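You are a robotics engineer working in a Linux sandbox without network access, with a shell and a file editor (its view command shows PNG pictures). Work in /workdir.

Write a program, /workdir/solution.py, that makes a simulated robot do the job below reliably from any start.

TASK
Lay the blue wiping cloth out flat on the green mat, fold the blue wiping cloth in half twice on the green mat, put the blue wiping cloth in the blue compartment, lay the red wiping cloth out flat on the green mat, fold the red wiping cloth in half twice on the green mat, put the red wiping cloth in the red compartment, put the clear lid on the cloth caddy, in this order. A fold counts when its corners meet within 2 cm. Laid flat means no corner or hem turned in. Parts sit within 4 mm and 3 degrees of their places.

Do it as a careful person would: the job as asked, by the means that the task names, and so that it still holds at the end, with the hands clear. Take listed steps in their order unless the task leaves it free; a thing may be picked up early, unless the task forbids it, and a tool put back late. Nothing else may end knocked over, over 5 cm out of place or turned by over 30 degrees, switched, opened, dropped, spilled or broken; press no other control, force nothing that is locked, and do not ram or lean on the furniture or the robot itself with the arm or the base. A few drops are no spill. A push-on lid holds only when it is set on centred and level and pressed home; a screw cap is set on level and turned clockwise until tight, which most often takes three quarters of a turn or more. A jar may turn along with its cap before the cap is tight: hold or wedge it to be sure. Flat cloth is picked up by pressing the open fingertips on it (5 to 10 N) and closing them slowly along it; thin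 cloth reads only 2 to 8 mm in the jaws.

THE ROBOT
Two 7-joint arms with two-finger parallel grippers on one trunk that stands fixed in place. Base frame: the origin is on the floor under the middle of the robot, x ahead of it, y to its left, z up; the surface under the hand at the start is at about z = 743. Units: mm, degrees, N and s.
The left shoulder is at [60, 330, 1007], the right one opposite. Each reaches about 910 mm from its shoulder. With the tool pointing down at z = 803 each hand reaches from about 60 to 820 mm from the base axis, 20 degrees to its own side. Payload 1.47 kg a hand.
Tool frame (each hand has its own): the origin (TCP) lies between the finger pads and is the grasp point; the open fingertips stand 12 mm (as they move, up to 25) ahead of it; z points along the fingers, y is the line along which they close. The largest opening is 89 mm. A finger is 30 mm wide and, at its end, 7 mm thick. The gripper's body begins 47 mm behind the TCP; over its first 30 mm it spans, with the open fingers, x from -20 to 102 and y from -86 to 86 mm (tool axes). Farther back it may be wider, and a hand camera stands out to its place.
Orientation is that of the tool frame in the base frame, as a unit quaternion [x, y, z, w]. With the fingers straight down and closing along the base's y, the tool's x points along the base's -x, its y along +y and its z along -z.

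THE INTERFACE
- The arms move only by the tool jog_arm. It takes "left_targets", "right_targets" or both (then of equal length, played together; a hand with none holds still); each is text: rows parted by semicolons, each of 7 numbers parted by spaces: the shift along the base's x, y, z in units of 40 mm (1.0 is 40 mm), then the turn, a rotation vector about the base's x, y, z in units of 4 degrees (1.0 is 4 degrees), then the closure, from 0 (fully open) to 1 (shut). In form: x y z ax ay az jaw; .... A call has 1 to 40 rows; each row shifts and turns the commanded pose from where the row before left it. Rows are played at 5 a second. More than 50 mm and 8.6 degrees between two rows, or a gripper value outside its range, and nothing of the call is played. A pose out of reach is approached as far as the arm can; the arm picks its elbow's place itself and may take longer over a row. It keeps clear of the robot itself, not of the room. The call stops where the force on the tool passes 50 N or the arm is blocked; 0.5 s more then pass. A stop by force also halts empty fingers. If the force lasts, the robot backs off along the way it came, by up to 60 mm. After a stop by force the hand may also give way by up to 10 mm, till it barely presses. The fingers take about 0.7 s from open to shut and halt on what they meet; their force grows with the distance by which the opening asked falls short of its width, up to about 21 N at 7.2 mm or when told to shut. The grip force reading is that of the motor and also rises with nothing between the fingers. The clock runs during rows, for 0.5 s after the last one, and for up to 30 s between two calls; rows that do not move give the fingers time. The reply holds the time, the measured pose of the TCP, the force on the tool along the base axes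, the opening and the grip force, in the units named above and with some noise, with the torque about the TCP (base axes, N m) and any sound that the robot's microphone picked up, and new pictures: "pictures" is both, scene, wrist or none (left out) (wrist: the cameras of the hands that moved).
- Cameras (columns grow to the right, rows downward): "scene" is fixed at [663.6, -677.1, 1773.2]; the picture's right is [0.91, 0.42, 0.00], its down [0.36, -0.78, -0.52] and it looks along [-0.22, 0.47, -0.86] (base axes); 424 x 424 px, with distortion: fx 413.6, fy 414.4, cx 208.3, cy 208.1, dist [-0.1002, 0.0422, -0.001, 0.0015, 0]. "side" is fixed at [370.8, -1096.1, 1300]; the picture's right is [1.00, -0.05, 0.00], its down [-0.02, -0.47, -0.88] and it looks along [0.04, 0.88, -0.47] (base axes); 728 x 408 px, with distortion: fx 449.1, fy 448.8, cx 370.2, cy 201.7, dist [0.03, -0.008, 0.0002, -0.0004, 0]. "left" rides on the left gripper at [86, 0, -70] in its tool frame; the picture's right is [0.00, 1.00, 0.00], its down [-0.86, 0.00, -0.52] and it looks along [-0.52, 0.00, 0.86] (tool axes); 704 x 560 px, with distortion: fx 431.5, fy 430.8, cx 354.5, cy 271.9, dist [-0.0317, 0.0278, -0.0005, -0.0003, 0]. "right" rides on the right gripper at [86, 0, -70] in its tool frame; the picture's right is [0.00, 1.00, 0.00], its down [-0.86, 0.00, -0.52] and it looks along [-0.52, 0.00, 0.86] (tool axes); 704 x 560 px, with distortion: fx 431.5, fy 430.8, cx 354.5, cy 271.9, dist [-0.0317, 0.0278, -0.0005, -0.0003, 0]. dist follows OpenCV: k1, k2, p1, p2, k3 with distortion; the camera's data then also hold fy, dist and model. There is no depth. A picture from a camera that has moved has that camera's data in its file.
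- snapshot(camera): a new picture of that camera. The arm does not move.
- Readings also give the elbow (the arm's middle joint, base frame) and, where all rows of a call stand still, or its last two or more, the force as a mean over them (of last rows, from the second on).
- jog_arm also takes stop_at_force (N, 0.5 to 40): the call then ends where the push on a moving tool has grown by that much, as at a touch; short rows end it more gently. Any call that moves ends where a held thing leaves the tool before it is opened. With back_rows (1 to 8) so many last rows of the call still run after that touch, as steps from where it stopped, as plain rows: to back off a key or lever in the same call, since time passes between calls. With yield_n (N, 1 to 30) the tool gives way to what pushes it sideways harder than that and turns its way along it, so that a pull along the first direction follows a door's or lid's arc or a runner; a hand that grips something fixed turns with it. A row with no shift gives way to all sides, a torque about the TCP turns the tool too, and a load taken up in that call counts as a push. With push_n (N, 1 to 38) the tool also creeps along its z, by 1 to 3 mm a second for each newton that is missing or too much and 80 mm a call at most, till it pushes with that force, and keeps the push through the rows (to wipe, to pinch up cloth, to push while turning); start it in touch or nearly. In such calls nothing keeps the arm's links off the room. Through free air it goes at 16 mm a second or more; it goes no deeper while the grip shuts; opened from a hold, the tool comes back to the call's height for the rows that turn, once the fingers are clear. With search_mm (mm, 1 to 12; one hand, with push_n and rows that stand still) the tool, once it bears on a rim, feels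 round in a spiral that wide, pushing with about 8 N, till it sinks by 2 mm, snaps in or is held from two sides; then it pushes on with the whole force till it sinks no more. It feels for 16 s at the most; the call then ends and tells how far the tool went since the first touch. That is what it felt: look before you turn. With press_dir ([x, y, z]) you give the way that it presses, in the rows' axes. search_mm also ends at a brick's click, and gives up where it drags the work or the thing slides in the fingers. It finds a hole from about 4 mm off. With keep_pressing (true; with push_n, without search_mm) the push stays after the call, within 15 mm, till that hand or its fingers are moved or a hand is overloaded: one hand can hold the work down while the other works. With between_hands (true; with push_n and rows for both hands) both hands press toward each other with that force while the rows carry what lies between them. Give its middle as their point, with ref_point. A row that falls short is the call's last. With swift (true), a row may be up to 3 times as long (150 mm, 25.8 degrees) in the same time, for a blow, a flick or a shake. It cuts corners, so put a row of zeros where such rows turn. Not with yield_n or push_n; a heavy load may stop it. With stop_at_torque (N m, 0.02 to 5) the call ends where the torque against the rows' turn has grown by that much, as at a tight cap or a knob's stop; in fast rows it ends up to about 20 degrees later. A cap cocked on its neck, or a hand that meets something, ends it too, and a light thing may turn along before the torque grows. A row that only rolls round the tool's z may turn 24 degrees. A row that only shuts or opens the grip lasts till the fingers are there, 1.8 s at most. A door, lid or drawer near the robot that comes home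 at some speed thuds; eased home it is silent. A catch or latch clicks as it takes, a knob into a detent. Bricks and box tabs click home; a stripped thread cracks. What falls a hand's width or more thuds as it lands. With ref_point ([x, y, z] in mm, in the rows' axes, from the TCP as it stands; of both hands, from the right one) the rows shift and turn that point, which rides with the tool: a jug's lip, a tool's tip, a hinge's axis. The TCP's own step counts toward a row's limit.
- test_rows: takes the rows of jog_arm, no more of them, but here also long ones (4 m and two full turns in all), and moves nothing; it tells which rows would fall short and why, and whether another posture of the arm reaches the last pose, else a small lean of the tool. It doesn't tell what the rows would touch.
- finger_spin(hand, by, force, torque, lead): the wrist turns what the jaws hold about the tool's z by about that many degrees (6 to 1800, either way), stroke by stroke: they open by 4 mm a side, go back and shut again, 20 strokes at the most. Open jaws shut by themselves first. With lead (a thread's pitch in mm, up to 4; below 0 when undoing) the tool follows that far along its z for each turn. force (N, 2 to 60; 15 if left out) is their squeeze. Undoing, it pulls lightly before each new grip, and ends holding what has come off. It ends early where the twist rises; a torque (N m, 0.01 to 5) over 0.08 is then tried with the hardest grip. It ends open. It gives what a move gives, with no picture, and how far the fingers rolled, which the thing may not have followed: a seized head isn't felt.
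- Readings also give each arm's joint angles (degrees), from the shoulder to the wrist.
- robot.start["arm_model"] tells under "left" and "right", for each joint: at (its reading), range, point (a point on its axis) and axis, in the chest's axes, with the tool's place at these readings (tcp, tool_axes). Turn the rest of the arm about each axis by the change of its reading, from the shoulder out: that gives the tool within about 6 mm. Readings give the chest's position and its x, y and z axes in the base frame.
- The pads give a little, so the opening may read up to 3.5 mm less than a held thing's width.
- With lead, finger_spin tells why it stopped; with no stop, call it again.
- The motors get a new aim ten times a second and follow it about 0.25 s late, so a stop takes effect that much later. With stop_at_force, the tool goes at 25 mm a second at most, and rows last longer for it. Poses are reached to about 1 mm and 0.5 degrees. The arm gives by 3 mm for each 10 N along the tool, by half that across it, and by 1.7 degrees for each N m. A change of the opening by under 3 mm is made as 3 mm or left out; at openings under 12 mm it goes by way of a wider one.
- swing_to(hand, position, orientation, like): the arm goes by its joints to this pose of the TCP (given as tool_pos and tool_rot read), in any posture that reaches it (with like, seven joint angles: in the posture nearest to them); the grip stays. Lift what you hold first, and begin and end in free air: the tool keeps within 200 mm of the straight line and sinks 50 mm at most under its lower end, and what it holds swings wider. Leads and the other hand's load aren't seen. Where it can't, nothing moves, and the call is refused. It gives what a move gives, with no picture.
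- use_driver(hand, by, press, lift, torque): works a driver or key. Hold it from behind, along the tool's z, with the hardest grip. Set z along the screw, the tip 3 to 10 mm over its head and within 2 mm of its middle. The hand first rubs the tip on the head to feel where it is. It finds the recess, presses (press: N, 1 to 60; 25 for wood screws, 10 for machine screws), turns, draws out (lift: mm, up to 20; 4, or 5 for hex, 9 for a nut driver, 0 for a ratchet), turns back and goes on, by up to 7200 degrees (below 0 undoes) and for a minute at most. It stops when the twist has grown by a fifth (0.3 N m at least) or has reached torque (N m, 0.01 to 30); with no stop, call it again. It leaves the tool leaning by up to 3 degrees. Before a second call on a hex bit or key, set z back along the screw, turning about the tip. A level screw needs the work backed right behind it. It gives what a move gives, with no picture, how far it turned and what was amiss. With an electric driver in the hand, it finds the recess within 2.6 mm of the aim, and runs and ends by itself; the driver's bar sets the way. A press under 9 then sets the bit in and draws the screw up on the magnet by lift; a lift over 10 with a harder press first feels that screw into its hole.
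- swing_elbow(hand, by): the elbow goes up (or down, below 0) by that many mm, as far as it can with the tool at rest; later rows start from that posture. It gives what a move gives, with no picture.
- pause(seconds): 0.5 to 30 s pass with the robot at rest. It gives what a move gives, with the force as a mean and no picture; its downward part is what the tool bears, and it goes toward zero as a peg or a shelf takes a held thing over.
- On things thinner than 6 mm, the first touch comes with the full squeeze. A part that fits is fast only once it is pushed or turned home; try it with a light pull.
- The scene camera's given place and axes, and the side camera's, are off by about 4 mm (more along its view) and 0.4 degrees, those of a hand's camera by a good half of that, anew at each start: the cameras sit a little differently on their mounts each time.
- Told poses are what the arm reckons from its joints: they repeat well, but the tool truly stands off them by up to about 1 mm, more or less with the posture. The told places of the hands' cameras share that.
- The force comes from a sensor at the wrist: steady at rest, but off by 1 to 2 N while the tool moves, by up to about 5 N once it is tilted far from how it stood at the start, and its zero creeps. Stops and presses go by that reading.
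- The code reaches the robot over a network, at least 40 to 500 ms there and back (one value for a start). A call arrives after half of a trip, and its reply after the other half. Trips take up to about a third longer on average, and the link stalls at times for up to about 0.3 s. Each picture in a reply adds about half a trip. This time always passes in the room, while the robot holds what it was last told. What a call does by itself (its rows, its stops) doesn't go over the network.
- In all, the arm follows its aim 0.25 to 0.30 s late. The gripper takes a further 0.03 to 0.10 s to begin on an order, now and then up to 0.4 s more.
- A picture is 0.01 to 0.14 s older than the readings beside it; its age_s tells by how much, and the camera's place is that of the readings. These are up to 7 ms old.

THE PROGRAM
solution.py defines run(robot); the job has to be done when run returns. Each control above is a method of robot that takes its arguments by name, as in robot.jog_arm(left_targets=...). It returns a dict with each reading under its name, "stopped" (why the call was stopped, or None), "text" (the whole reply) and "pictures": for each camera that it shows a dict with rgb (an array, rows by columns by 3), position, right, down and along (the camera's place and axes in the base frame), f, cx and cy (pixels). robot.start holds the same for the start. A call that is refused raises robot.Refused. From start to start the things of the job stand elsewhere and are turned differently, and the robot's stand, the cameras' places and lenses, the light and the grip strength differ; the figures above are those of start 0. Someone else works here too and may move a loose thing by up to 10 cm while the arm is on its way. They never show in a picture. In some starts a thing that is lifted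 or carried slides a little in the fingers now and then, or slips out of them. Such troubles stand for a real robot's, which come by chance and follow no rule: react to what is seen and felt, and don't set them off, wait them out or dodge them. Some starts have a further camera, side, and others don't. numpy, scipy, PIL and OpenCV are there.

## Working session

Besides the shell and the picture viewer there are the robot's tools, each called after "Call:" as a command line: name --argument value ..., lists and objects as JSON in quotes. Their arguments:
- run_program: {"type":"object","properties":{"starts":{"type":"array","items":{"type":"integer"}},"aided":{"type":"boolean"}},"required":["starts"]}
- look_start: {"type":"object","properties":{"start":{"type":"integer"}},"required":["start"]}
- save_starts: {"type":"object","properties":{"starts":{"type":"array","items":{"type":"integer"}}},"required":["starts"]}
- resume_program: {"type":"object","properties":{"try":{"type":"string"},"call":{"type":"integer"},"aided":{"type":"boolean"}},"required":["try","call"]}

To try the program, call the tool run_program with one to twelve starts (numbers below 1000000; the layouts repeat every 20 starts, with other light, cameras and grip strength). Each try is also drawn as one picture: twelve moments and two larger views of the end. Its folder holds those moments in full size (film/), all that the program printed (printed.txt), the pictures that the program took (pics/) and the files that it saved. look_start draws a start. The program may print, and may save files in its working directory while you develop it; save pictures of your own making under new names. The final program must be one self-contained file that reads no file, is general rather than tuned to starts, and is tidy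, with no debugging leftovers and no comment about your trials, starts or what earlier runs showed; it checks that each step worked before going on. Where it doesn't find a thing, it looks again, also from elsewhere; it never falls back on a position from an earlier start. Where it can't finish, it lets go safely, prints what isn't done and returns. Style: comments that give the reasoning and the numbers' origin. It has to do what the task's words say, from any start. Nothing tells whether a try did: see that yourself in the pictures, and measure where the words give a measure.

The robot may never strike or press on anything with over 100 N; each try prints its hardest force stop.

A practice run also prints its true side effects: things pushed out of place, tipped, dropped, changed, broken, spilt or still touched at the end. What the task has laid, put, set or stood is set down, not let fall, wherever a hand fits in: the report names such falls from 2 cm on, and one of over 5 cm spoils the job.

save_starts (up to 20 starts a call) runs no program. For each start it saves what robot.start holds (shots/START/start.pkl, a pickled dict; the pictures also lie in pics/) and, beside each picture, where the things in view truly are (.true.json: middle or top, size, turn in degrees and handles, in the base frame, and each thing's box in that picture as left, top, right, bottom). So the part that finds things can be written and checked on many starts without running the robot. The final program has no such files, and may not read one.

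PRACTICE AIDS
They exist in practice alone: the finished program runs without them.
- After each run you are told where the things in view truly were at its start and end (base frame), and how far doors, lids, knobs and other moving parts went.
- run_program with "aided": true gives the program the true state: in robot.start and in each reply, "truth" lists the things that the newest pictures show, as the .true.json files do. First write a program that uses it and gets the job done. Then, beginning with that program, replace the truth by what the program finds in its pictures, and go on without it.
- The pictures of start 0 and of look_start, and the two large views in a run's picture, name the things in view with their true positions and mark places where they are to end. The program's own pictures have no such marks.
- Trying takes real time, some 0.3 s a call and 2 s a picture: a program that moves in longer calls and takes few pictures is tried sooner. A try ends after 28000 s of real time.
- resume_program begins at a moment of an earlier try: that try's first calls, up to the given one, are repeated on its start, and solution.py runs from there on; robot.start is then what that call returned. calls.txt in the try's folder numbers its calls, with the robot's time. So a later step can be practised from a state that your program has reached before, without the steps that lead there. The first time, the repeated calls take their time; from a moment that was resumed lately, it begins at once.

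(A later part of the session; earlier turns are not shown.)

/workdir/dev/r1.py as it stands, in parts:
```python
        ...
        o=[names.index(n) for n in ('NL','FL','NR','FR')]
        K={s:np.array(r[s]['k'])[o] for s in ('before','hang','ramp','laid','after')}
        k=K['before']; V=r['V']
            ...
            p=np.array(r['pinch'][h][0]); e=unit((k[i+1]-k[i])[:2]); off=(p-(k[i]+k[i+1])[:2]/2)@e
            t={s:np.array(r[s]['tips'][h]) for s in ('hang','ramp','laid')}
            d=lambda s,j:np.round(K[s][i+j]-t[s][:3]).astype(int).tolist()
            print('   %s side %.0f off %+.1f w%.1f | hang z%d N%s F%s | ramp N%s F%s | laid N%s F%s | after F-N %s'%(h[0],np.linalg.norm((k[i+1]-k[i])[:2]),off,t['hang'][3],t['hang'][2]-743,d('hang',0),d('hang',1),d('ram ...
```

```bash
cd /workdir; sed -i "s/('before','hang','ramp','laid','after')/('before','hang','laid','after')/; s/('hang','ramp','laid')/('hang','laid')/; s/ | ramp N%s F%s//; s/d('ramp',0),d('ramp',1),//" dev/r1.py; python3 dev/r1.py 028 | cut -c1-200
```

```text
start0 k11 lean=35 shallow=3 taut=3 bias=0 w1=36 land=4 open 0.97 F [[7.1, 1.5], [5.8, 2.0]]
   l side 264 off +1.4 w2.8 | hang z149 N[-14, 20, -120] F[-4, 14, -123] | laid N[-120, 19, 0] F[-116, 15, -2] | after F-N [3, -4, -1]
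   r side 272 off +0.9 w2.3 | hang z150 N[3, -17, -113] F[4, -22, -126] | laid N[-119, -18, -6] F[-120, -20, -8] | after F-N [-1, -2, -2]
start0 k30 lean=35 shallow=3 taut=3 bias=0 w1=36 land=4 open 0.98 F [[11.8, 1.2], [7.2, 2.1]]
   l side 266 off -0.9 w2.3 | hang z147 N[-18, 21, -117] F[-9, 15, -123] | laid N[-120, 18, -3] F[-121, 14, -5] | after F-N [-1, -5, -2]
   r side 270 off -1.5 w2.8 | hang z150 N[-22, -18, -118] F[0, -24, -126] | laid N[-117, -18, -1] F[-120, -23, -7] | after F-N [-3, -5, -6]
start10 k9 lean=20 shallow=3 taut=3 bias=0 w1=36 land=4 open 0.97 F [[6.4, 1.5], [6.9, 1.5]]
   l side 264 off +1.8 w2.4 | hang z150 N[-22, 20, -120] F[-10, 22, -124] | laid N[-123, 15, -3] F[-113, 18, -6] | after F-N [10, 2, -3]
   r side 261 off -4.4 w2.8 | hang z150 N[-14, -22, -118] F[-8, -20, -124] | laid N[-108, -26, -5] F[-99, -23, -4] | after F-N [10, 3, -2]
start13 k18 lean=35 shallow=3 taut=0 bias=0 w1=36 land=10 open 0.96 F [[6.3, 1.6], [5.7, 1.6]]
   l side 268 off +0.8 w2.4 | hang z151 N[-15, 19, -117] F[-10, 20, -120] | laid N[-115, 15, -1] F[-112, 25, -12] | after F-N [3, 10, -11]
   r side 256 off -6.8 w2.4 | hang z151 N[-16, -7, -103] F[2, -19, -124] | laid N[-103, -6, -4] F[-116, -21, -14] | after F-N [-13, -15, -10]
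start14 k9 lean=35 shallow=3 taut=0 bias=0 w1=36 land=10 open 0.97 F [[5.6, 1.7], [6.5, 1.2]]
   l side 268 off +2.0 w2.9 | hang z151 N[-10, 19, -118] F[3, 25, -123] | laid N[-120, 17, -13] F[-107, 25, -15] | after F-N [13, 8, -2]
   r side 272 off +2.9 w2.9 | hang z150 N[-11, -24, -121] F[1, -19, -123] | laid N[-120, -22, -9] F[-109, -19, -13] | after F-N [11, 3, -4]
start17 k9 lean=35 shallow=3 taut=3 bias=0 w1=36 land=10 open 0.97 F [[6.1, 1.3], [6.1, 1.1]]
   l side 272 off -2.3 w2.4 | hang z150 N[-15, 21, -117] F[6, 21, -126] | laid N[-115, 20, -11] F[-115, 21, -13] | after F-N [0, 1, -2]
   r side 268 off -2.9 w2.4 | hang z150 N[-19, -25, -115] F[-7, -23, -126] | laid N[-113, -27, -9] F[-116, -27, -14] | after F-N [-3, 0, -5]
start17 k27 lean=35 shallow=3 taut=3 bias=0 w1=36 land=10 open 0.97 F [[5.5, 1.7], [4.1, 1.0]]
   l side 266 off -3.7 w2.7 | hang z151 N[-14, 20, -116] F[7, 19, -124] | laid N[-111, 19, -12] F[-114, 20, -14] | after F-N [-3, 1, -2]
   r side 266 off -0.4 w2.7 | hang z151 N[-19, -25, -116] F[-3, -26, -125] | laid N[-116, -24, -12] F[-112, -27, -13] | after F-N [3, -3, -2]
start2 k13 lean=20 shallow=3 taut=3 bias=0 w1=36 land=10 open 0.93 F [[6.6, 1.6], [4.8, 1.7]]
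   l side 270 off +1.7 w2.7 | hang z150 N[-10, 21, -121] F[-9, 29, -122] | laid N[-121, 23, -11] F[-110, 29, -12] | after F-N [11, 6, 0]
   r side 267 off +1.9 w2.7 | hang z151 N[-16, -28, -120] F[-21, 5, -119] | laid N[-120, -25, -4] F[-106, 0, 0] | after F-N [14, 25, 3]
start5 k9 lean=35 shallow=3 taut=0 bias=0 w1=36 land=10 open 0.97 F [[8.7, 1.9], [6.2, 1.5]]
   l side 267 off +2.4 w2.9 | hang z147 N[-11, 22, -120] F[-1, 21, -123] | laid N[-121, 21, -11] F[-115, 23, -12] | after F-N [6, 2, -2]
   r side 259 off -6.4 w2.9 | hang z150 N[0, -16, -105] F[0, -21, -125] | laid N[-100, -15, -14] F[-117, -21, -15] | after F-N [-17, -6, -1]
start5 k18 lean=20 shallow=3 taut=0 bias=0 w1=36 land=10 open 0.94 F [[4.9, 1.9], [7.5, 1.6]]
   l side 266 off -4.2 w2.9 | hang z150 N[-21, 18, -120] F[3, 21, -125] | laid N[-118, 18, -10] F[-115, 24, -11] | after F-N [3, 6, -1]
   r side 250 off -8.5 w2.5 | hang z149 N[-26, -23, -117] F[-5, -13, -124] | laid N[-115, -21, -8] F[-114, -14, -9] | after F-N [1, 6, -2]
start8 k14 lean=35 shallow=3 taut=0 bias=0 w1=36 land=10 open 0.97 F [[9.8, 1.1], [4.6, 1.3]]
   l side 269 off -1.8 w2.4 | hang z149 N[-11, 19, -118] F[1, 28, -122] | laid N[-116, 19, -9] F[-112, 30, -13] | after F-N [4, 11, -4]
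   r side 267 off +0.5 w2.4 | hang z150 N[-2, -31, -117] F[2, -23, -121] | laid N[-119, -27, -13] F[-113, -21, -14] | after F-N [6, 6, -1]
```

```bash
cd /workdir; wc -l src/*.py dev/*.py; cat dev/mk.sh; cat src/a_motion.py
```

```text
   327 src/a_motion.py
   351 src/b_vision.py
   159 src/c_cloth.py
   489 src/d_job.py
   134 dev/base.py
    10 dev/cat.py
    24 dev/dry.py
    29 dev/e1.py
    27 dev/e2.py
    10 dev/e3.py
    22 dev/e4.py
    28 dev/e5.py
    19 dev/e6.py
    27 dev/e7.py
    42 dev/e8.py
     3 dev/e9.py
    19 dev/f1.py
    21 dev/f2.py
    32 dev/fk.py
   119 dev/log.py
    32 dev/mock.py
    19 dev/r1.py
    23 dev/r2.py
    18 dev/rh.py
    31 dev/show.py
    12 dev/showk.py
    18 dev/t1.py
    21 dev/t2.py
     8 dev/t3.py
    36 dev/t4.py
    39 dev/t5.py
     7 dev/t6.py
    90 dev/t7.py
    78 dev/t8.py
    16 dev/testcorn.py
    17 dev/testlid.py
    11 dev/tile.py
     5 dev/tops.py
    15 dev/unf.py
    32 dev/vis.py
    40 dev/x0.py
    36 dev/x1.py
    33 dev/x2.py
    17 dev/x3.py
    13 dev/x4.py
  2559 total
#!/bin/bash
cd /workdir; cat src/*.py "$@" > solution.py; python3 -m py_compile solution.py
"""Lay out, fold twice and stow two wiping cloths, then put the lid on their caddy.

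Units are mm, degrees and N, in the base frame. A pose is
[x, y, z of the shut fingertips, yaw, pitch, roll, opening].
"""
import cv2
import numpy as np
from scipy.ndimage import map_coordinates
from scipy.spatial.transform import Rotation

HANDS = ("left", "right")
OTHER = {"left": "right", "right": "left"}
OUTWARD = {"left": 1.0, "right": -1.0}
MAT_Z = 743.0       # top of the mat, as the task gives it
TABLE_Z = 740.0     # the mat is 3 mm thick
TRAVEL_Z = 840.0    # clears the caddy's rim (50 mm) and a crumpled cloth (60 mm)
TIP = 24.5          # shut fingertips ahead of the TCP
CAMERA = np.array([86.0, 0.0, -70.0 - TIP])  # hand camera from the fingertips, tool axes
LOOK_PITCH = 31.2   # the camera leans by this much, so this pitch points it straight down
REACH = 632.0       # shoulder to wrist: the links add up to 649, less a margin
GIVE = 0.33         # mm that the arm gives along the tool for each N
# Yaws that joint 7 allows (its range is 350 degrees, the middle is not at yaw 0).
YAW_RANGE = {"left": (-15.0, 300.0), "right": (-300.0, 15.0)}
# Side by side the hands point their cameras the same way: facing cameras would meet.
PAIR_YAW = {"left": 90.0, "right": -270.0}
# Joint angles of either arm with its elbow up, well inside all limits (the arms are mirror images).
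EASY_POSTURE = [45.0, -40.0, -35.0, 138.0, -22.0, 78.0, -158.0]


class Trouble(Exception):
    """A step did not work; the caller lets go, looks again and starts it anew."""


class FellShort(Trouble):
    """An arm met a joint's limit or its own body."""


# ---------------------------------------------------------------- geometry

def unit(v):
    v = np.asarray(v, float)
    return v / max(np.linalg.norm(v), 1e-9)


def length(v):
    return float(np.linalg.norm(v))


def across(v):
    """v turned by 90 degrees in the table's plane."""
    return np.array([-v[1], v[0]])


def heading(turn):
    return np.array([np.cos(np.radians(turn)), np.sin(np.radians(turn))])


def pose(xy, z, yaw, opening=0.0, pitch=0.0):
    return np.array([xy[0], xy[1], z, yaw, pitch, 0.0, opening], float)


def changed(p, by=(0, 0, 0), **fields):
    p = np.array(p, float)
    for name, value in fields.items():
        p[("x", "y", "z", "yaw", "pitch", "roll", "opening").index(name)] = value
    p[:3] += by
    return p


FINGERS_DOWN = np.diag([-1.0, 1.0, -1.0])


def orientation(yaw, pitch, roll):
    return FINGERS_DOWN @ Rotation.from_euler("ZYX", [-yaw, pitch, roll], degrees=True).as_matrix()


def yaw_for(hand, ridge, near):
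    """The yaw next to `near` that lays the fingers' width along the line `ridge`."""
    low, high = YAW_RANGE[hand]
    yaws = np.degrees(np.arctan2(ridge[1], ridge[0])) + 180.0 * np.arange(-3, 4)
    yaws = yaws[(yaws >= low) & (yaws <= high)]
    return float(yaws[np.argmin(abs(yaws - near))])


def tip_shortfall(opening):
    """How far open fingertips stand behind shut ones: they swing on 55 mm links."""
    return TIP + 30.0 - np.sqrt(55.0 ** 2 - (opening / 2 - 9.0) ** 2)


def hand_balls(tcp, axes, opening):
    """The hand as balls (centres, radii): fingers, body, camera, its strut, box, wrist."""
    half = opening / 2
    balls = np.array([
        [0, half + 6, 5, 19], [0, -half - 6, 5, 19], [0, half + 22, -40, 22],
        [0, -half - 22, -40, 22], [0, 22, -70, 40], [0, -22, -70, 40], [0, 0, -125, 52],
        [88, 0, -78, 22], [58, 0, -105, 14], [-48, 0, -95, 27], [0, 0, -185, 46],
        [0, 0, -245, 52], [0, 0, -280, 52]], float)
    return tcp + balls[:, :3] @ axes.T, balls[:, 3]


# ---------------------------------------------------------------- motion

class Arms:
    """Turns poses into jog rows and keeps the two hands off each other."""

    def __init__(self, robot):
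        self.robot = robot
        self.reading = dict(robot.start)
        self.shoulder = {h: np.array([60.0, 330.0 * s, 1007.0]) for h, s in zip(HANDS, (1, -1))}
        self.pose, self.aim = {}, {}
        self.camera_error = {h: np.zeros(2) for h in HANDS}  # along the picture's right and down
        for hand in HANDS:
            width = self.width(hand)
            self.pose[hand] = pose((0, 0), 0, 0, width if width > 12 else 0.0)
            self.resync(hand)

    def width(self, hand):
        return self.reading[hand + "_grip_width"]

    def force(self, hand):
        return np.array(self.reading[hand + "_contact_force"], float)

    def axes(self, hand):
        return Rotation.from_quat(self.reading[hand + "_tool_rot"]).as_matrix()

    def tip(self, hand):
        return np.array(self.reading[hand + "_tool_pos"]) + TIP * self.axes(hand)[:, 2]

    def resync(self, hand):
        """After a stop the rows go on from where the hand is, not from where it was sent."""
        axes, force, p = self.axes(hand), self.force(hand), self.pose[hand]
        p[:3] = self.tip(hand) - GIVE / 2 * (force + axes[:, 2] * (force @ axes[:, 2]))
        turn, p[4], p[5] = Rotation.from_matrix(FINGERS_DOWN @ axes).as_euler("ZYX", degrees=True)
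        # Joint 7 reads about -135 at yaw 0; that tells which full turn the yaw is in.
        rough = OUTWARD[hand] * (self.reading[hand + "_joint angles"][6] + 135.0)
        p[3] = rough + (-turn - rough + 180) % 360 - 180
        self.aim[hand] = (p[:3] - TIP * axes[:, 2], axes)

    def stretch_of(self, hand, tip, axes):
        """Shoulder to wrist. The wrist lies 247 behind the TCP and 76 off the tool's axis."""
        v = self.shoulder[hand] - (tip - (TIP + 247.0) * axes[:, 2])
        along = v @ axes[:, 2]
        return np.hypot(along, np.sqrt(max(v @ v - along ** 2, 0.0)) - 76.0)

    def reaches(self, hand, xy):
        """Whether the hand gets to the table there with its fingers straight down."""
        away = length(np.asarray(xy) - self.shoulder[hand][:2])
        return away > 170 and self.stretch_of(hand, np.array([*xy, MAT_Z]), FINGERS_DOWN) <= REACH

    def frame(self, hand, p):
        """TCP and axes of a pose. Beyond the reach, the fingers lean outward to get there."""
        axes = orientation(*p[3:6])
        if self.stretch_of(hand, p[:3], axes) > REACH:
            hinge = np.cross(unit([*(p[:2] - self.shoulder[hand][:2]), 0]), [0, 0, 1])
            low, high = 0.0, np.radians(50)
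            for _ in range(9):
                lean = (low + high) / 2
                leant = Rotation.from_rotvec(hinge * lean).as_matrix() @ axes
                low, high = (lean, high) if self.stretch_of(hand, p[:3], leant) > REACH else (low, lean)
            axes = leant
        return p[:3] - TIP * axes[:, 2], axes

    def gap(self, poses):
        """Free space between the hands; a hand that is not named stays where it is."""
        both = {**self.pose, **poses}
        (a, ra), (b, rb) = (hand_balls(*self.frame(h, both[h]), both[h][6]) for h in HANDS)
        return float((np.linalg.norm(a[:, None] - b, axis=2) - ra[:, None] - rb).min())

    def plan(self, ways, step, hold):
        """Rows (one pose for each hand) through the waypoints, `step` mm apart at most."""
        ways = {h: np.atleast_2d(np.array(w, float)) for h, w in ways.items()}
        rows, at = [], {h: self.pose[h] for h in ways}
        for i in range(max(map(len, ways.values()))):
            to = {h: w[min(i, len(w) - 1)] for h, w in ways.items()}
            count = 1
            for h in ways:
                lean = [Rotation.from_matrix(self.frame(h, p)[1] @ orientation(*p[3:6]).T)
                        for p in (at[h], to[h])]
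                turn = length((to[h] - at[h])[3:6]) + 1.5 * np.degrees((lean[0] * lean[1].inv()).magnitude())
                # A row may be 50 mm and 8.6 degrees long.
                count = max(count, length((to[h] - at[h])[:3]) / step, turn / 8.0)
            count = int(np.ceil(count - 1e-6))
            rows += [{h: at[h] + (to[h] - at[h]) * k / count for h in ways} for k in range(1, count + 1)]
            at = to
        return rows + [at] * hold

    def is_clear(self, rows):
        limit = min(6.0, self.gap({}) - 1.0)
        return all(self.gap(row) >= limit for row in rows)

    def jog_rows(self, rows):
        """Rows as numbers for jog_arm, with the frames they lead to; long ones are split."""
        out, aim = [], dict(self.aim)
        for row in rows:
            goal = {h: self.frame(h, p) for h, p in row.items()}
            steps = {h: (tcp - aim[h][0], Rotation.from_matrix(axes @ aim[h][1].T).as_rotvec(degrees=True))
                     for h, (tcp, axes) in goal.items()}
            parts = int(max(max(length(s) / 49.5, length(t) / 8.5) for s, t in steps.values())) + 1
            numbers = {h: [*(s / 40 / parts), *(t / 4 / parts), np.clip(1 - row[h][6] / 89, 0, 1)]
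                       for h, (s, t) in steps.items()}
            for k in range(1, parts + 1):
                frames = {h: (aim[h][0] + s * k / parts,
                              Rotation.from_rotvec(t * k / parts, degrees=True).as_matrix() @ aim[h][1])
                          for h, (s, t) in steps.items()}
                out.append((row, numbers, frames))
            aim.update(goal)
        return out

    def move(self, ways, step=44.0, hold=0, **options):
        """Play the waypoints of one hand or both. Returns whether a touch ended the call."""
        rows = self.plan(ways, step, hold)
        if not self.is_clear(rows):
            raise Trouble("the hands would touch each other")
        rows = self.jog_rows(rows)
        for first in range(0, len(rows), 40):
            part = rows[first:first + 40]
            targets = {h + "_targets": ";".join(" ".join("%.5f" % v for v in numbers[h])
                                                for _, numbers, _ in part) for h in ways}
            reply = self.robot.jog_arm(**targets, **options)
            self.reading.update(reply)
            astray = False
            for h in ways:
                self.pose[h], self.aim[h] = part[-1][0][h].copy(), part[-1][2][h]
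                turned = np.degrees(Rotation.from_matrix(self.axes(h) @ self.aim[h][1].T).magnitude())
                off = length(self.tip(h) - self.pose[h][:3]) - GIVE * length(self.force(h))
                if reply["stopped"] or off > 6 or turned > 4 or "push_n" in options:
                    self.resync(h)
                    astray = astray or off > 15 or turned > 20
            if reply["stopped"] and "stop_at_force" in options:
                return True
            if reply["stopped"]:
                raise Trouble(reply["stopped"])
            if astray:
                raise FellShort("an arm fell short of its way")
        return False

    def shift(self, hands, by=(0, 0, 0), step=44.0, hold=0, **fields):
        self.move({h: changed(self.pose[h], by, **fields) for h in hands}, step, hold)

    def spin(self, hand, yaw):
        """Turn an empty upright hand on the spot: rows that only roll may be 24 degrees."""
        p = self.pose[hand]
        count = int(abs(yaw - p[3]) / 23) + 1
        rows = [{hand: changed(p, yaw=y)} for y in np.linspace(p[3], yaw, count + 1)[1:]]
        upright = self.aim[hand][1][2, 2] < -0.9999 and self.frame(hand, p)[1][2, 2] < -0.9999
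        if upright and self.is_clear(rows):
            row = "0 0 0 0 0 %.5f %.5f" % ((yaw - p[3]) / count / 4, np.clip(1 - p[6] / 89, 0, 1))
            turn = Rotation.from_euler("z", yaw - p[3], degrees=True).as_matrix()
            self.reading.update(self.robot.jog_arm(**{hand + "_targets": ";".join([row] * count)}))
            self.pose[hand], self.aim[hand] = rows[-1][hand], (self.aim[hand][0], turn @ self.aim[hand][1])
            if self.reading["stopped"] or length(self.axes(hand) - self.aim[hand][1]) > 0.1:
                self.resync(hand)

    def raise_elbows(self, hands=HANDS):
        """To spare a far turned wrist an arm drops its elbow inward, into the other arm's way."""
        for hand in hands:
            self.reading.update(self.robot.swing_elbow(hand=hand, by=250.0))

    def wound_up(self, hand):
        """Whether the arm has drifted toward the limits of its upper arm, forearm or wrist."""
        joints = self.reading[hand + "_joint angles"]
        return abs(joints[2]) > 163 or abs(joints[4]) > 100 or joints[5] < 0

    def unwind(self, hand):
        """Swing an empty hand to its own side, into an easy posture."""
        if self.pose[hand][2] < 940:
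            self.shift([hand], z=950.0)
        try:
            self.reading.update(self.robot.swing_to(
                hand=hand, position=[380.0, 330.0 * OUTWARD[hand], 1010.0], orientation=[0.0, 1.0, 0.0, 0.0],
                like=EASY_POSTURE))
        except self.robot.Refused:
            self.raise_elbows([hand])
        self.resync(hand)

    def travel(self, goals):
        """Take empty hands to their goals; an arm that falls short tries on in another posture."""
        for attempt in range(3):
            for h in goals:
                if attempt == 2 or self.wound_up(h):
                    self.unwind(h)
            try:
                return self.travel_once(goals)
            except FellShort:
                if attempt == 2:
                    raise
                self.raise_elbows()

    def travel_once(self, goals):
        """Go over everything on the table, or straight if the goal is close by."""
        low = [h for h in goals if self.pose[h][2] < TRAVEL_Z - 15]
        if low and any(abs(goals[h][3] - self.pose[h][3]) > 110 for h in low):
            self.shift(low, z=TRAVEL_Z)
        for h, goal in goals.items():
            if abs(goal[3] - self.pose[h][3]) > 110:
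                self.spin(h, goal[3])

        def way(h):
            here, goal = self.pose[h], goals[h]
            if length((goal - here)[:4]) < 25:
                return [goal]
            points = [changed(here, z=TRAVEL_Z)] if here[2] < TRAVEL_Z - 15 else []
            return points + ([changed(goal, z=TRAVEL_Z)] if goal[2] < TRAVEL_Z - 15 else []) + [goal]

        if self.is_clear(self.plan({h: way(h) for h in goals}, 46.0, 0)):
            self.move({h: way(h) for h in goals}, 46.0)
            return
        # One after the other, beginning with the hand that has its way free.
        for h in sorted(goals, key=lambda h: not self.is_clear(self.plan({h: way(h)}, 46.0, 0))):
            self.move({h: way(h)}, 46.0)

    def picture(self, camera):
        reply = self.robot.snapshot(camera=camera)
        self.reading.update(reply)
        shot = dict(reply["pictures"][camera])
        if camera in HANDS:
            shot["hand"] = (self.tip(camera), self.axes(camera), self.width(camera))
            shot["position"] = shot["position"] - self.camera_error[camera] @ [shot["right"], shot["down"]]
        return shot


def look_pose(xy, height, yaw):
    """Puts the hand's camera `height` over xy, looking straight down past open fingers."""
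    # The fingers stand in one side of the picture; the shift moves xy away from them.
    xy = np.asarray(xy) + 0.09 * height * np.array([np.cos(np.radians(yaw)), np.sin(np.radians(yaw))])
    tip = np.array([*xy, MAT_Z + height]) - orientation(yaw, LOOK_PITCH, 0) @ CAMERA
    return pose(tip, tip[2], yaw, 89.0, LOOK_PITCH)
```

```bash
cd /workdir; cat src/b_vision.py
```

```text
# ---------------------------------------------------------------- vision

SIDE = 274.0        # a cloth's side, measured on one that lies flat
SEEN = SIDE + 7     # the same in an outline, which takes in some blur and shadow
CELL = SIDE / 4     # its white stripes part it into 4 by 4 squares
STRIPE = 5.4        # their width; each square has one along two of its sides


def project(shot, points):
    """Pixels of base-frame points; points that the lens model cannot place get -9."""
    d = np.asarray(points, float) - shot["position"]
    depth = d @ shot["along"]
    x, y = d @ shot["right"] / np.maximum(depth, 1), d @ shot["down"] / np.maximum(depth, 1)
    k1, k2, p1, p2, k3 = shot.get("dist", np.zeros(5))
    r = x * x + y * y
    gain = 1 + r * (k1 + r * (k2 + r * k3))
    u = shot["cx"] + shot["f"] * (x * gain + 2 * p1 * x * y + p2 * (r + 2 * x * x))
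    v = shot["cy"] + shot.get("fy", shot["f"]) * (y * gain + p1 * (r + 2 * y * y) + 2 * p2 * x * y)
    return np.where(((depth < 1) | (r > 1.6))[..., None], -9.0, np.stack([u, v], -1))


def rays(shot, pixels):
    """Base-frame directions of pixels."""
    lens = np.array([[shot["f"], 0, shot["cx"]], [0, shot.get("fy", shot["f"]), shot["cy"]], [0, 0, 1]])
    flat = cv2.undistortPoints(np.asarray(pixels, float).reshape(-1, 1, 2), lens,
                               np.asarray(shot.get("dist", np.zeros(5)), float))[:, 0]
    return shot["along"] + flat[:, :1] * shot["right"] + flat[:, 1:] * shot["down"]


def finger_mask(shot):
    """The part of a hand camera's picture that its own fingers cover."""
    mask = np.zeros(shot["rgb"].shape[:2], np.uint8)
    if "hand" in shot:
        tip, axes, opening = shot["hand"]
        end = 2 - tip_shortfall(opening)
        for side in (1, -1):
            # 30 mm wide, and thicker toward the knuckle than the 7 mm at the end.
            box = [[x, side * (opening / 2 + y), z] for x in (-17, 17)
                   for y, z in ((-2, end), (10, end), (-2, -62), (34, -62), (18, end - 25))]
            d = (tip + np.array(box) @ axes.T) - shot["position"]
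            pixels = np.stack([d @ shot["right"], d @ shot["down"]], 1) / (d @ shot["along"])[:, None]
            pixels = pixels * shot["f"] + [shot["cx"], shot["cy"]]
            cv2.fillConvexPoly(mask, cv2.convexHull(pixels.astype(np.int32)), 1)
    return mask


def colour_mask(rgb, colour):
    """Ratios of the channels, so that shade and exposure drop out."""
    r, g, b = (cv2.GaussianBlur(rgb.astype(np.float32), (0, 0), 0.7) + 2).transpose(2, 0, 1)
    if colour == "blue":
        return (b > 1.4 * r) & (b > 1.13 * g) & (b > 28)
    if colour == "red":
        # Green no higher than a little over blue keeps orange things out.
        return (r > 1.6 * g) & (r > 1.5 * b) & (g < 1.6 * b) & (r > 32)
    return (g > 1.25 * r) & (g > 1.08 * b) & (g > 20)


def disc(size):
    return cv2.getStructuringElement(cv2.MORPH_ELLIPSE, (size, size))


class TopView:
    """A picture laid onto a plane (level, or rising along y by `tilt`), a pixel a mm, indexed [x, y]."""

    def __init__(self, shot, centre, half=(330, 380), z=MAT_Z + 1.5, tilt=0.0):
        self.shot = shot
        self.origin = np.round(np.asarray(centre, float) - half)
        x, y = np.meshgrid(*(self.origin[i] + np.arange(2 * half[i]) for i in (0, 1)), indexing="ij")
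        run, rise = np.multiply.outer(heading(tilt), y - centre[1])
        pixels = project(shot, np.stack([x, centre[1] + run, z + rise], -1)).astype(np.float32)
        self.rgb = cv2.remap(shot["rgb"], pixels, None, cv2.INTER_LINEAR)
        free = 1 - finger_mask(shot)
        free[:1], free[-1:], free[:, :1], free[:, -1:] = 0, 0, 0, 0
        self.seen = cv2.remap(free, pixels, None, cv2.INTER_NEAREST)
        self.seen[:1], self.seen[-1:], self.seen[:, :1], self.seen[:, -1:] = 0, 0, 0, 0
        # Stripes and hems are near grey, the cloth between them is not.
        smooth = cv2.GaussianBlur(self.rgb.astype(np.float32), (0, 0), 0.8) + 2
        self.greyness = smooth.min(2) / smooth.max(2)

    def sample(self, layer, points):
        index = np.moveaxis(np.asarray(points, float) - self.origin, -1, 0)
        return map_coordinates(layer.astype(np.float32), index, order=1)

    def patches(self, mask, least=1500):
        """The connected parts of a mask with their holes filled, largest first."""
        mask = cv2.morphologyEx(mask.astype(np.uint8) & self.seen, cv2.MORPH_OPEN, disc(3))
        mask = cv2.morphologyEx(mask, cv2.MORPH_CLOSE, disc(11))  # bridges the 5 mm stripes
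        found = cv2.findContours(mask, cv2.RETR_EXTERNAL, cv2.CHAIN_APPROX_NONE)[0]
        found = sorted((c for c in found if cv2.contourArea(c) >= least), key=cv2.contourArea)
        return [Patch(self, c) for c in found[::-1]]

    def cloths(self, colour):
        body = colour_mask(self.rgb, colour)
        green = colour_mask(self.rgb, "green")
        # A pale hem shows only against the mat: it is what lies between the two colours.
        near = [cv2.dilate(m.astype(np.uint8), disc(13)) > 0 for m in (body, green)]
        table = cv2.morphologyEx((~body & ~green).astype(np.uint8), cv2.MORPH_OPEN, disc(13)) > 0
        return self.patches(body | (near[0] & near[1] & ~green & ~table))


class Patch:
    """An outline in a top view. It runs anticlockwise, so the inside is on its left."""

    def __init__(self, view, contour):
        self.view = view
        self.mask = np.zeros(view.seen.shape, np.uint8)
        cv2.drawContours(self.mask, [contour], -1, 1, -1)
        self.area = float(self.mask.sum())
        self.centre = np.argwhere(self.mask).mean(0) + view.origin
        points = contour[:, 0, ::-1].astype(float) + view.origin
        if np.sum(points[:, 0] * np.roll(points[:, 1], -1) - points[:, 1] * np.roll(points[:, 0], -1)) < 0:
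            points = points[::-1]
        # Smoothed over the pixel steps, with a point each millimetre.
        points = sum(np.roll(points, k, 0) for k in range(-2, 3)) / 5
        run = np.concatenate([[0], np.cumsum(np.linalg.norm(np.diff(points, axis=0), axis=1))])
        self.outline = np.stack([np.interp(np.arange(run[-1]), run, points[:, i]) for i in (0, 1)], 1)
        self.hidden = view.sample(cv2.erode(view.seen, disc(9)), self.outline) < 0.5
        self.whole = self.hidden.sum() < 12

    def box(self):
        """Smallest rectangle round it: centre, the axis nearest to x, size along and across that."""
        centre, size, angle = cv2.minAreaRect(self.outline.astype(np.float32))
        axis, size = np.array([np.cos(np.radians(angle)), np.sin(np.radians(angle))]), np.array(size)
        if abs(axis[0]) < abs(axis[1]):
            axis, size = across(axis), size[::-1]
        return np.array(centre), axis * np.sign(axis[0]), size

    def square(self):
        """Corners of a four-sided patch, where its sides meet: near left, far left, far right, near right."""
        centre, axis, size = self.box()
        local = (self.outline - centre) @ np.stack([axis, across(axis)], 1) / (size / 2)
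        sides = []
        for k, sign in ((0, -1), (1, 1), (0, 1), (1, -1)):
            points = self.outline[(sign * local[:, k] > 0.6) & (abs(local[:, 1 - k]) < 0.8)]
            sides.append(fit_line(points)[:2] if len(points) > 10 else
                         (centre + sign * size[k] / 2 * (axis, across(axis))[k], (across(axis), axis)[k]))
        return np.array([crossing(*sides[k], *sides[(k + 1) % 4]) for k in range(4)])

    def measures(self):
        """Sides (left, far, right, near), the most that a corner is cut off, the deepest dent."""
        ends = self.square()
        sides = np.roll(ends, -1, 0) - ends
        cut = max(np.linalg.norm(self.outline - end, axis=1).min() for end in ends)
        depth = np.min([abs((self.outline - end) @ across(unit(side))) for end, side in zip(ends, sides)], 0)
        return np.linalg.norm(sides, axis=1), float(cut), float(depth.max())

    def skew(self):
        """How far it is sheared from one side to the other; its diagonals differ by 1.41 times that."""
        ends = self.square()
        return (length(ends[0] - ends[2]) - length(ends[1] - ends[3])) / np.sqrt(2)

    def stripe(self, point, along):
        """The middle of the stripe that runs `along` within 20 mm of the point."""
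        aside, run = np.arange(-20, 20.1, 0.5), np.arange(-14.0, 15.0, 2.0)
        points = point + aside[:, None, None] * across(along) + run[:, None] * along
        grey = np.median(self.view.sample(self.view.greyness, points), 1)
        peak = np.clip(grey - (np.median(grey) + grey.max()) / 2, 1e-9, None)
        return point + peak @ aside / peak.sum() * across(along)

    def wide_hem(self, way):
        """Of the hems toward `way` and away from it, one is a full stripe wide: the way to that one."""
        offset, whites = self.outline - self.centre, []
        between = abs(offset @ across(way)) < 0.35 * np.ptp(offset @ across(way))
        for side in (way, -way):
            edge = self.outline[between & (offset @ side > 0)]
            grey = self.view.sample(self.view.greyness, edge - np.arange(-1.0, 11.0)[:, None, None] * side)
            whites.append(np.median(np.clip(grey - grey[-1], 0, None).sum(0)))
        return way if whites[0] > whites[1] else -way

    def halfway(self, point, along):
        """The cloth's middle line near the point: the edge of the middle stripe toward the wide hem."""
        return self.stripe(point, along) + STRIPE / 2 * self.wide_hem(across(along))

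    def stretch(self, first, last):
        return self.outline[np.arange(first, last, 1 if last > first else -1) % len(self.outline)]

    def first_stripe(self, start, along, inward):
        """How far along an edge the first stripe crosses it, or None."""
        far, deep = np.arange(12.0, CELL + 22), np.arange(9.0, 34.0, 3.0)
        points = start + far[:, None, None] * along + deep[:, None] * inward
        inside = self.view.sample(cv2.erode(self.mask, disc(7)), points) > 0.9
        grey = self.view.sample(self.view.greyness, points)
        if inside.sum() < 60:
            return None
        rise = np.where(inside, grey - np.percentile(grey[inside], 30), 0)
        hits = [far[np.argmax(line > 0.17)] + 2 for line in rise.T if (line > 0.17).any()]
        return float(np.median(hits)) if len(hits) > len(deep) / 2 else None

    def corners(self):
        """The outline's sharp outward bends."""
        ahead, behind = (np.roll(self.outline, k, 0) - self.outline for k in (-22, 22))
        angle = np.degrees(np.arctan2(ahead[:, 0] * behind[:, 1] - ahead[:, 1] * behind[:, 0],
                                      (ahead * behind).sum(1))) % 360
        least = np.min([np.roll(angle, k) for k in range(-20, 21)], 0)
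        return [Corner(self, i) for i in np.flatnonzero((angle == least) & (angle < 135))
                if not self.hidden[i]]

    def hems(self):
        """Long straight runs of the outline from an own corner: (doubt, first end, last end)."""
        corners, found = self.corners(), []
        for corner in corners:
            for sense in (1, -1) if corner.doubt < 5.5 else ():
                points = self.stretch(corner.index, corner.index + sense * int(SEEN + 25))
                hidden = self.hidden[(corner.index + sense * np.arange(len(points))) % len(self.hidden)]
                run = 0
                for k in range(60, len(points), 4):
                    bow = abs((points[:k] - points[0]) @ across(unit(points[k] - points[0]))).max()
                    bend = unit(points[k] - points[k - 12]) @ unit(points[k] - points[0])
                    if bow > 16 or bend < 0.8 or hidden[k]:
                        break
                    run = k
                end, doubt = points[run], 7.0
                for other in corners:
                    if length(other.place - points[run]) < 14:
                        end, doubt = other.place, min(other.doubt, 7.0)
                missing = SEEN - length(end - corner.place)
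                if -14 < missing < 75:
                    found.append((corner.doubt + doubt + abs(missing) / 7, *(corner.place, end)[::sense]))
        return found

    def foothold(self, wish, ridge, opening, room=24):
        """The place nearest to `wish` where both open fingertips stand on the cloth."""
        shifts = np.mgrid[-room:room + 1:2, -room:room + 1:2].reshape(2, -1).T
        shifts = shifts[np.argsort(np.linalg.norm(shifts, axis=1))]
        cover = []
        for side in (1, -1):
            sole = [u * ridge + side * (opening / 2 + v) * across(ridge)
                    for u in np.linspace(-14, 14, 8) for v in (1, 4, 7)]
            cover.append(self.view.sample(self.mask, wish + shifts[:, None] + np.array(sole)).mean(1))
        cover = np.minimum(*cover)
        return wish + shifts[np.argmax(cover >= min(0.85, cover.max()))]


def fit_line(points):
    """Middle, direction (first to last) and scatter of points."""
    middle = points.mean(0)
    way = np.linalg.svd(points - middle, full_matrices=False)[2][0]
    return middle, way * np.sign(way @ (points[-1] - points[0])), float(np.std((points - middle) @ across(way)))


def crossing(a, way_a, b, way_b):
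    return a + way_a * np.linalg.lstsq(np.stack([way_a, -way_b], 1), b - a, rcond=None)[0][0]


class Corner:
    """A bend of a cloth's outline, and how much it looks like one of the cloth's own corners."""

    def __init__(self, patch, index):
        self.index = index
        self.place = patch.outline[index]
        (a, self.ahead, rough_a), (b, self.behind, rough_b) = (
            fit_line(patch.stretch(index + 6 * s, index + 48 * s)) for s in (1, -1))
        self.angle = np.degrees(np.arccos(np.clip(self.ahead @ self.behind, -1, 1)))
        self.inward = unit(self.ahead + self.behind)
        self.blunt = 0.0
        if 40 < self.angle < 140:
            meet = crossing(a, self.ahead, b, self.behind)
            self.blunt = length(meet - self.place)
            if self.blunt < 8:
                self.place = meet
        # An own corner is square and straight, and its two stripes lie one cell in.
        self.stripes = (patch.first_stripe(self.place, self.ahead, across(self.ahead)),
                        patch.first_stripe(self.place, self.behind, -across(self.behind)))
        self.doubt = (abs(self.angle - 90) / 12 + (rough_a + rough_b) / 2 + max(0.0, self.blunt - 3) / 3
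                      + sum(1.5 if s is None else min(abs(s - CELL) / 10, 3.0) for s in self.stripes))


LID = np.array([366.0, 184.0])  # the lid and the caddy's rim, measured in top views
RIM_Z = TABLE_Z + 50            # this and the lid's heights were measured by touch
SEAT_Z = RIM_Z - 7              # the lid stands on a 7 mm lip, which goes down inside the rim
PLATE = 10.0                    # the lid's top over the foot of that lip
KNOB = 30.0                     # the middle of its knob's head over the same; it is as wide


def fit_rim(view, centre, turns, search):
    """Centre and turn of the lid-sized rectangle with the sharpest edges near a guess."""
    light = np.log(view.rgb.astype(np.float32).mean(2) + 8)
    seen, best = cv2.erode(view.seen, disc(9)), (-1.0, centre, 0.0)
    for turn in turns:
        axes, score, middle = (heading(turn), across(heading(turn))), 1.0, np.array(centre, float)
        for k, (out, along) in enumerate((axes, axes[::-1])):
            # Both edges are searched a little farther than `search`, as the size is known to 2 mm.
            deep = np.arange(-search - 3, search + 3.5, 0.5)
            run = np.linspace(-0.4, 0.4, 40) * LID[1 - k]
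            edges = []
            for side in (1, -1):
                points = centre + (side * LID[k] / 2 + deep)[:, None, None] * out + run[:, None] * along
                step = view.sample(light, points + out) - view.sample(light, points - out)
                edges.append(abs(np.median(step * view.sample(seen, points), 1)))
            pairs = np.sqrt(np.outer(*edges)) * (abs(deep[:, None] - deep) <= 3)
            i, j = np.unravel_index(pairs.argmax(), pairs.shape)
            score, middle = score * np.sqrt(pairs[i, j]), middle + (deep[i] + deep[j]) / 2 * out
        best = max(best, (score, middle, float(turn)), key=lambda b: b[0])
    return best[1], best[2], best[0]


def knobs_in(view):
    """Places that look like the lid's knob: 30 mm wide with a dark outline (its top may shine)."""
    light = np.log(view.rgb.astype(np.float32).max(2) + 40)
    radius = np.hypot(*np.mgrid[-30:31, -30:31])
    sector = np.degrees(np.arctan2(*np.mgrid[-30:31, -30:31])) % 360 // 45

    def mean(layer, k, low, high):
        part = ((sector == k) & (radius > low) & (radius < high)).astype(np.float32)
        return cv2.filter2D(layer, -1, part / part.sum())

    # The outline has to show all the way round, which rules out edges and corners of dark things.
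    darkest = cv2.erode(light, disc(5))
    contrast = np.min([mean(light, k, 21, 27) - mean(darkest, k, 12, 15) for k in range(8)], 0)
    contrast *= cv2.erode(view.seen, disc(55))
    peaks = np.argwhere((contrast == cv2.dilate(contrast, disc(41))) & (contrast > 0.42))  # a knob has 0.6 or more
    ways, reach = np.stack([heading(a) for a in range(0, 360, 10)]), np.arange(11.0, 20.0, 0.25)
    for peak in sorted(peaks, key=lambda p: -contrast[tuple(p)])[:3]:
        place = peak + view.origin
        for _ in range(2):
            rise = np.gradient(view.sample(light, place + reach[:, None, None] * ways), axis=0)
            place = place + 2 * (reach[rise.argmax(0)] @ ways) / len(ways)
        yield place, contrast[tuple(peak)]


def caddy_in(shot, near):
    """Centre and turn of the open caddy, or None."""
    view = TopView(shot, near, (330, 260), RIM_Z)
    floors = [view.patches(colour_mask(view.rgb, colour), 12000) for colour in ("blue", "red")]
    pairs = [(a.box()[0], b.box()[0]) for a in floors[0] for b in floors[1] if 130 < length(a.centre - b.centre) < 200]
    if not pairs:
        return None
    blue, red = pairs[0]
    turn = (np.degrees(np.arctan2(*(red - blue)[::-1])) + 90) % 180 - 90
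    # The floors lie deeper than the rim, so they seem nearer to the camera's foot than they are.
    eye = shot["position"]
    centre = eye[:2] + ((blue + red) / 2 - eye[:2]) * (eye[2] - MAT_Z) / (eye[2] - RIM_Z)
    centre, turn, _ = fit_rim(view, centre, turn + np.arange(-5, 5.1, 0.25), 7)
    return np.array([*centre, turn])


def lid_in(shot, near):
    """Centre, turn and tilt of the lid: on the table, on the caddy, or leaning on it; or None."""
    best = (0.02, None)  # in log light its edges step by 0.1 or more, the knob's outline by 0.6
    # Leaning on the caddy's long wall, it is tilted by 16 degrees at least and 33 at most.
    for foot, tilt in ((TABLE_Z, 0), (SEAT_Z + 3, 0), *((TABLE_Z + 92 * heading(t)[1], t) for t in (18, 24, 30))):
        upright, back = heading(tilt)
        for knob, contrast in knobs_in(TopView(shot, near, (250, 220), foot + KNOB * upright)):
            centre = knob + [0, (KNOB - PLATE) * back]
            view = TopView(shot, centre, (220, 220), foot + PLATE * upright, tilt)
            turn = fit_rim(view, centre, np.arange(-45, 45, 1.5), 5)[1]
            turn, sharpness = fit_rim(view, centre, turn + np.arange(-1.5, 1.6, 0.25), 5)[1:]
            best = max(best, (sharpness * contrast, np.array([*centre, turn, tilt])), key=lambda b: b[0])
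    return best[1]
```

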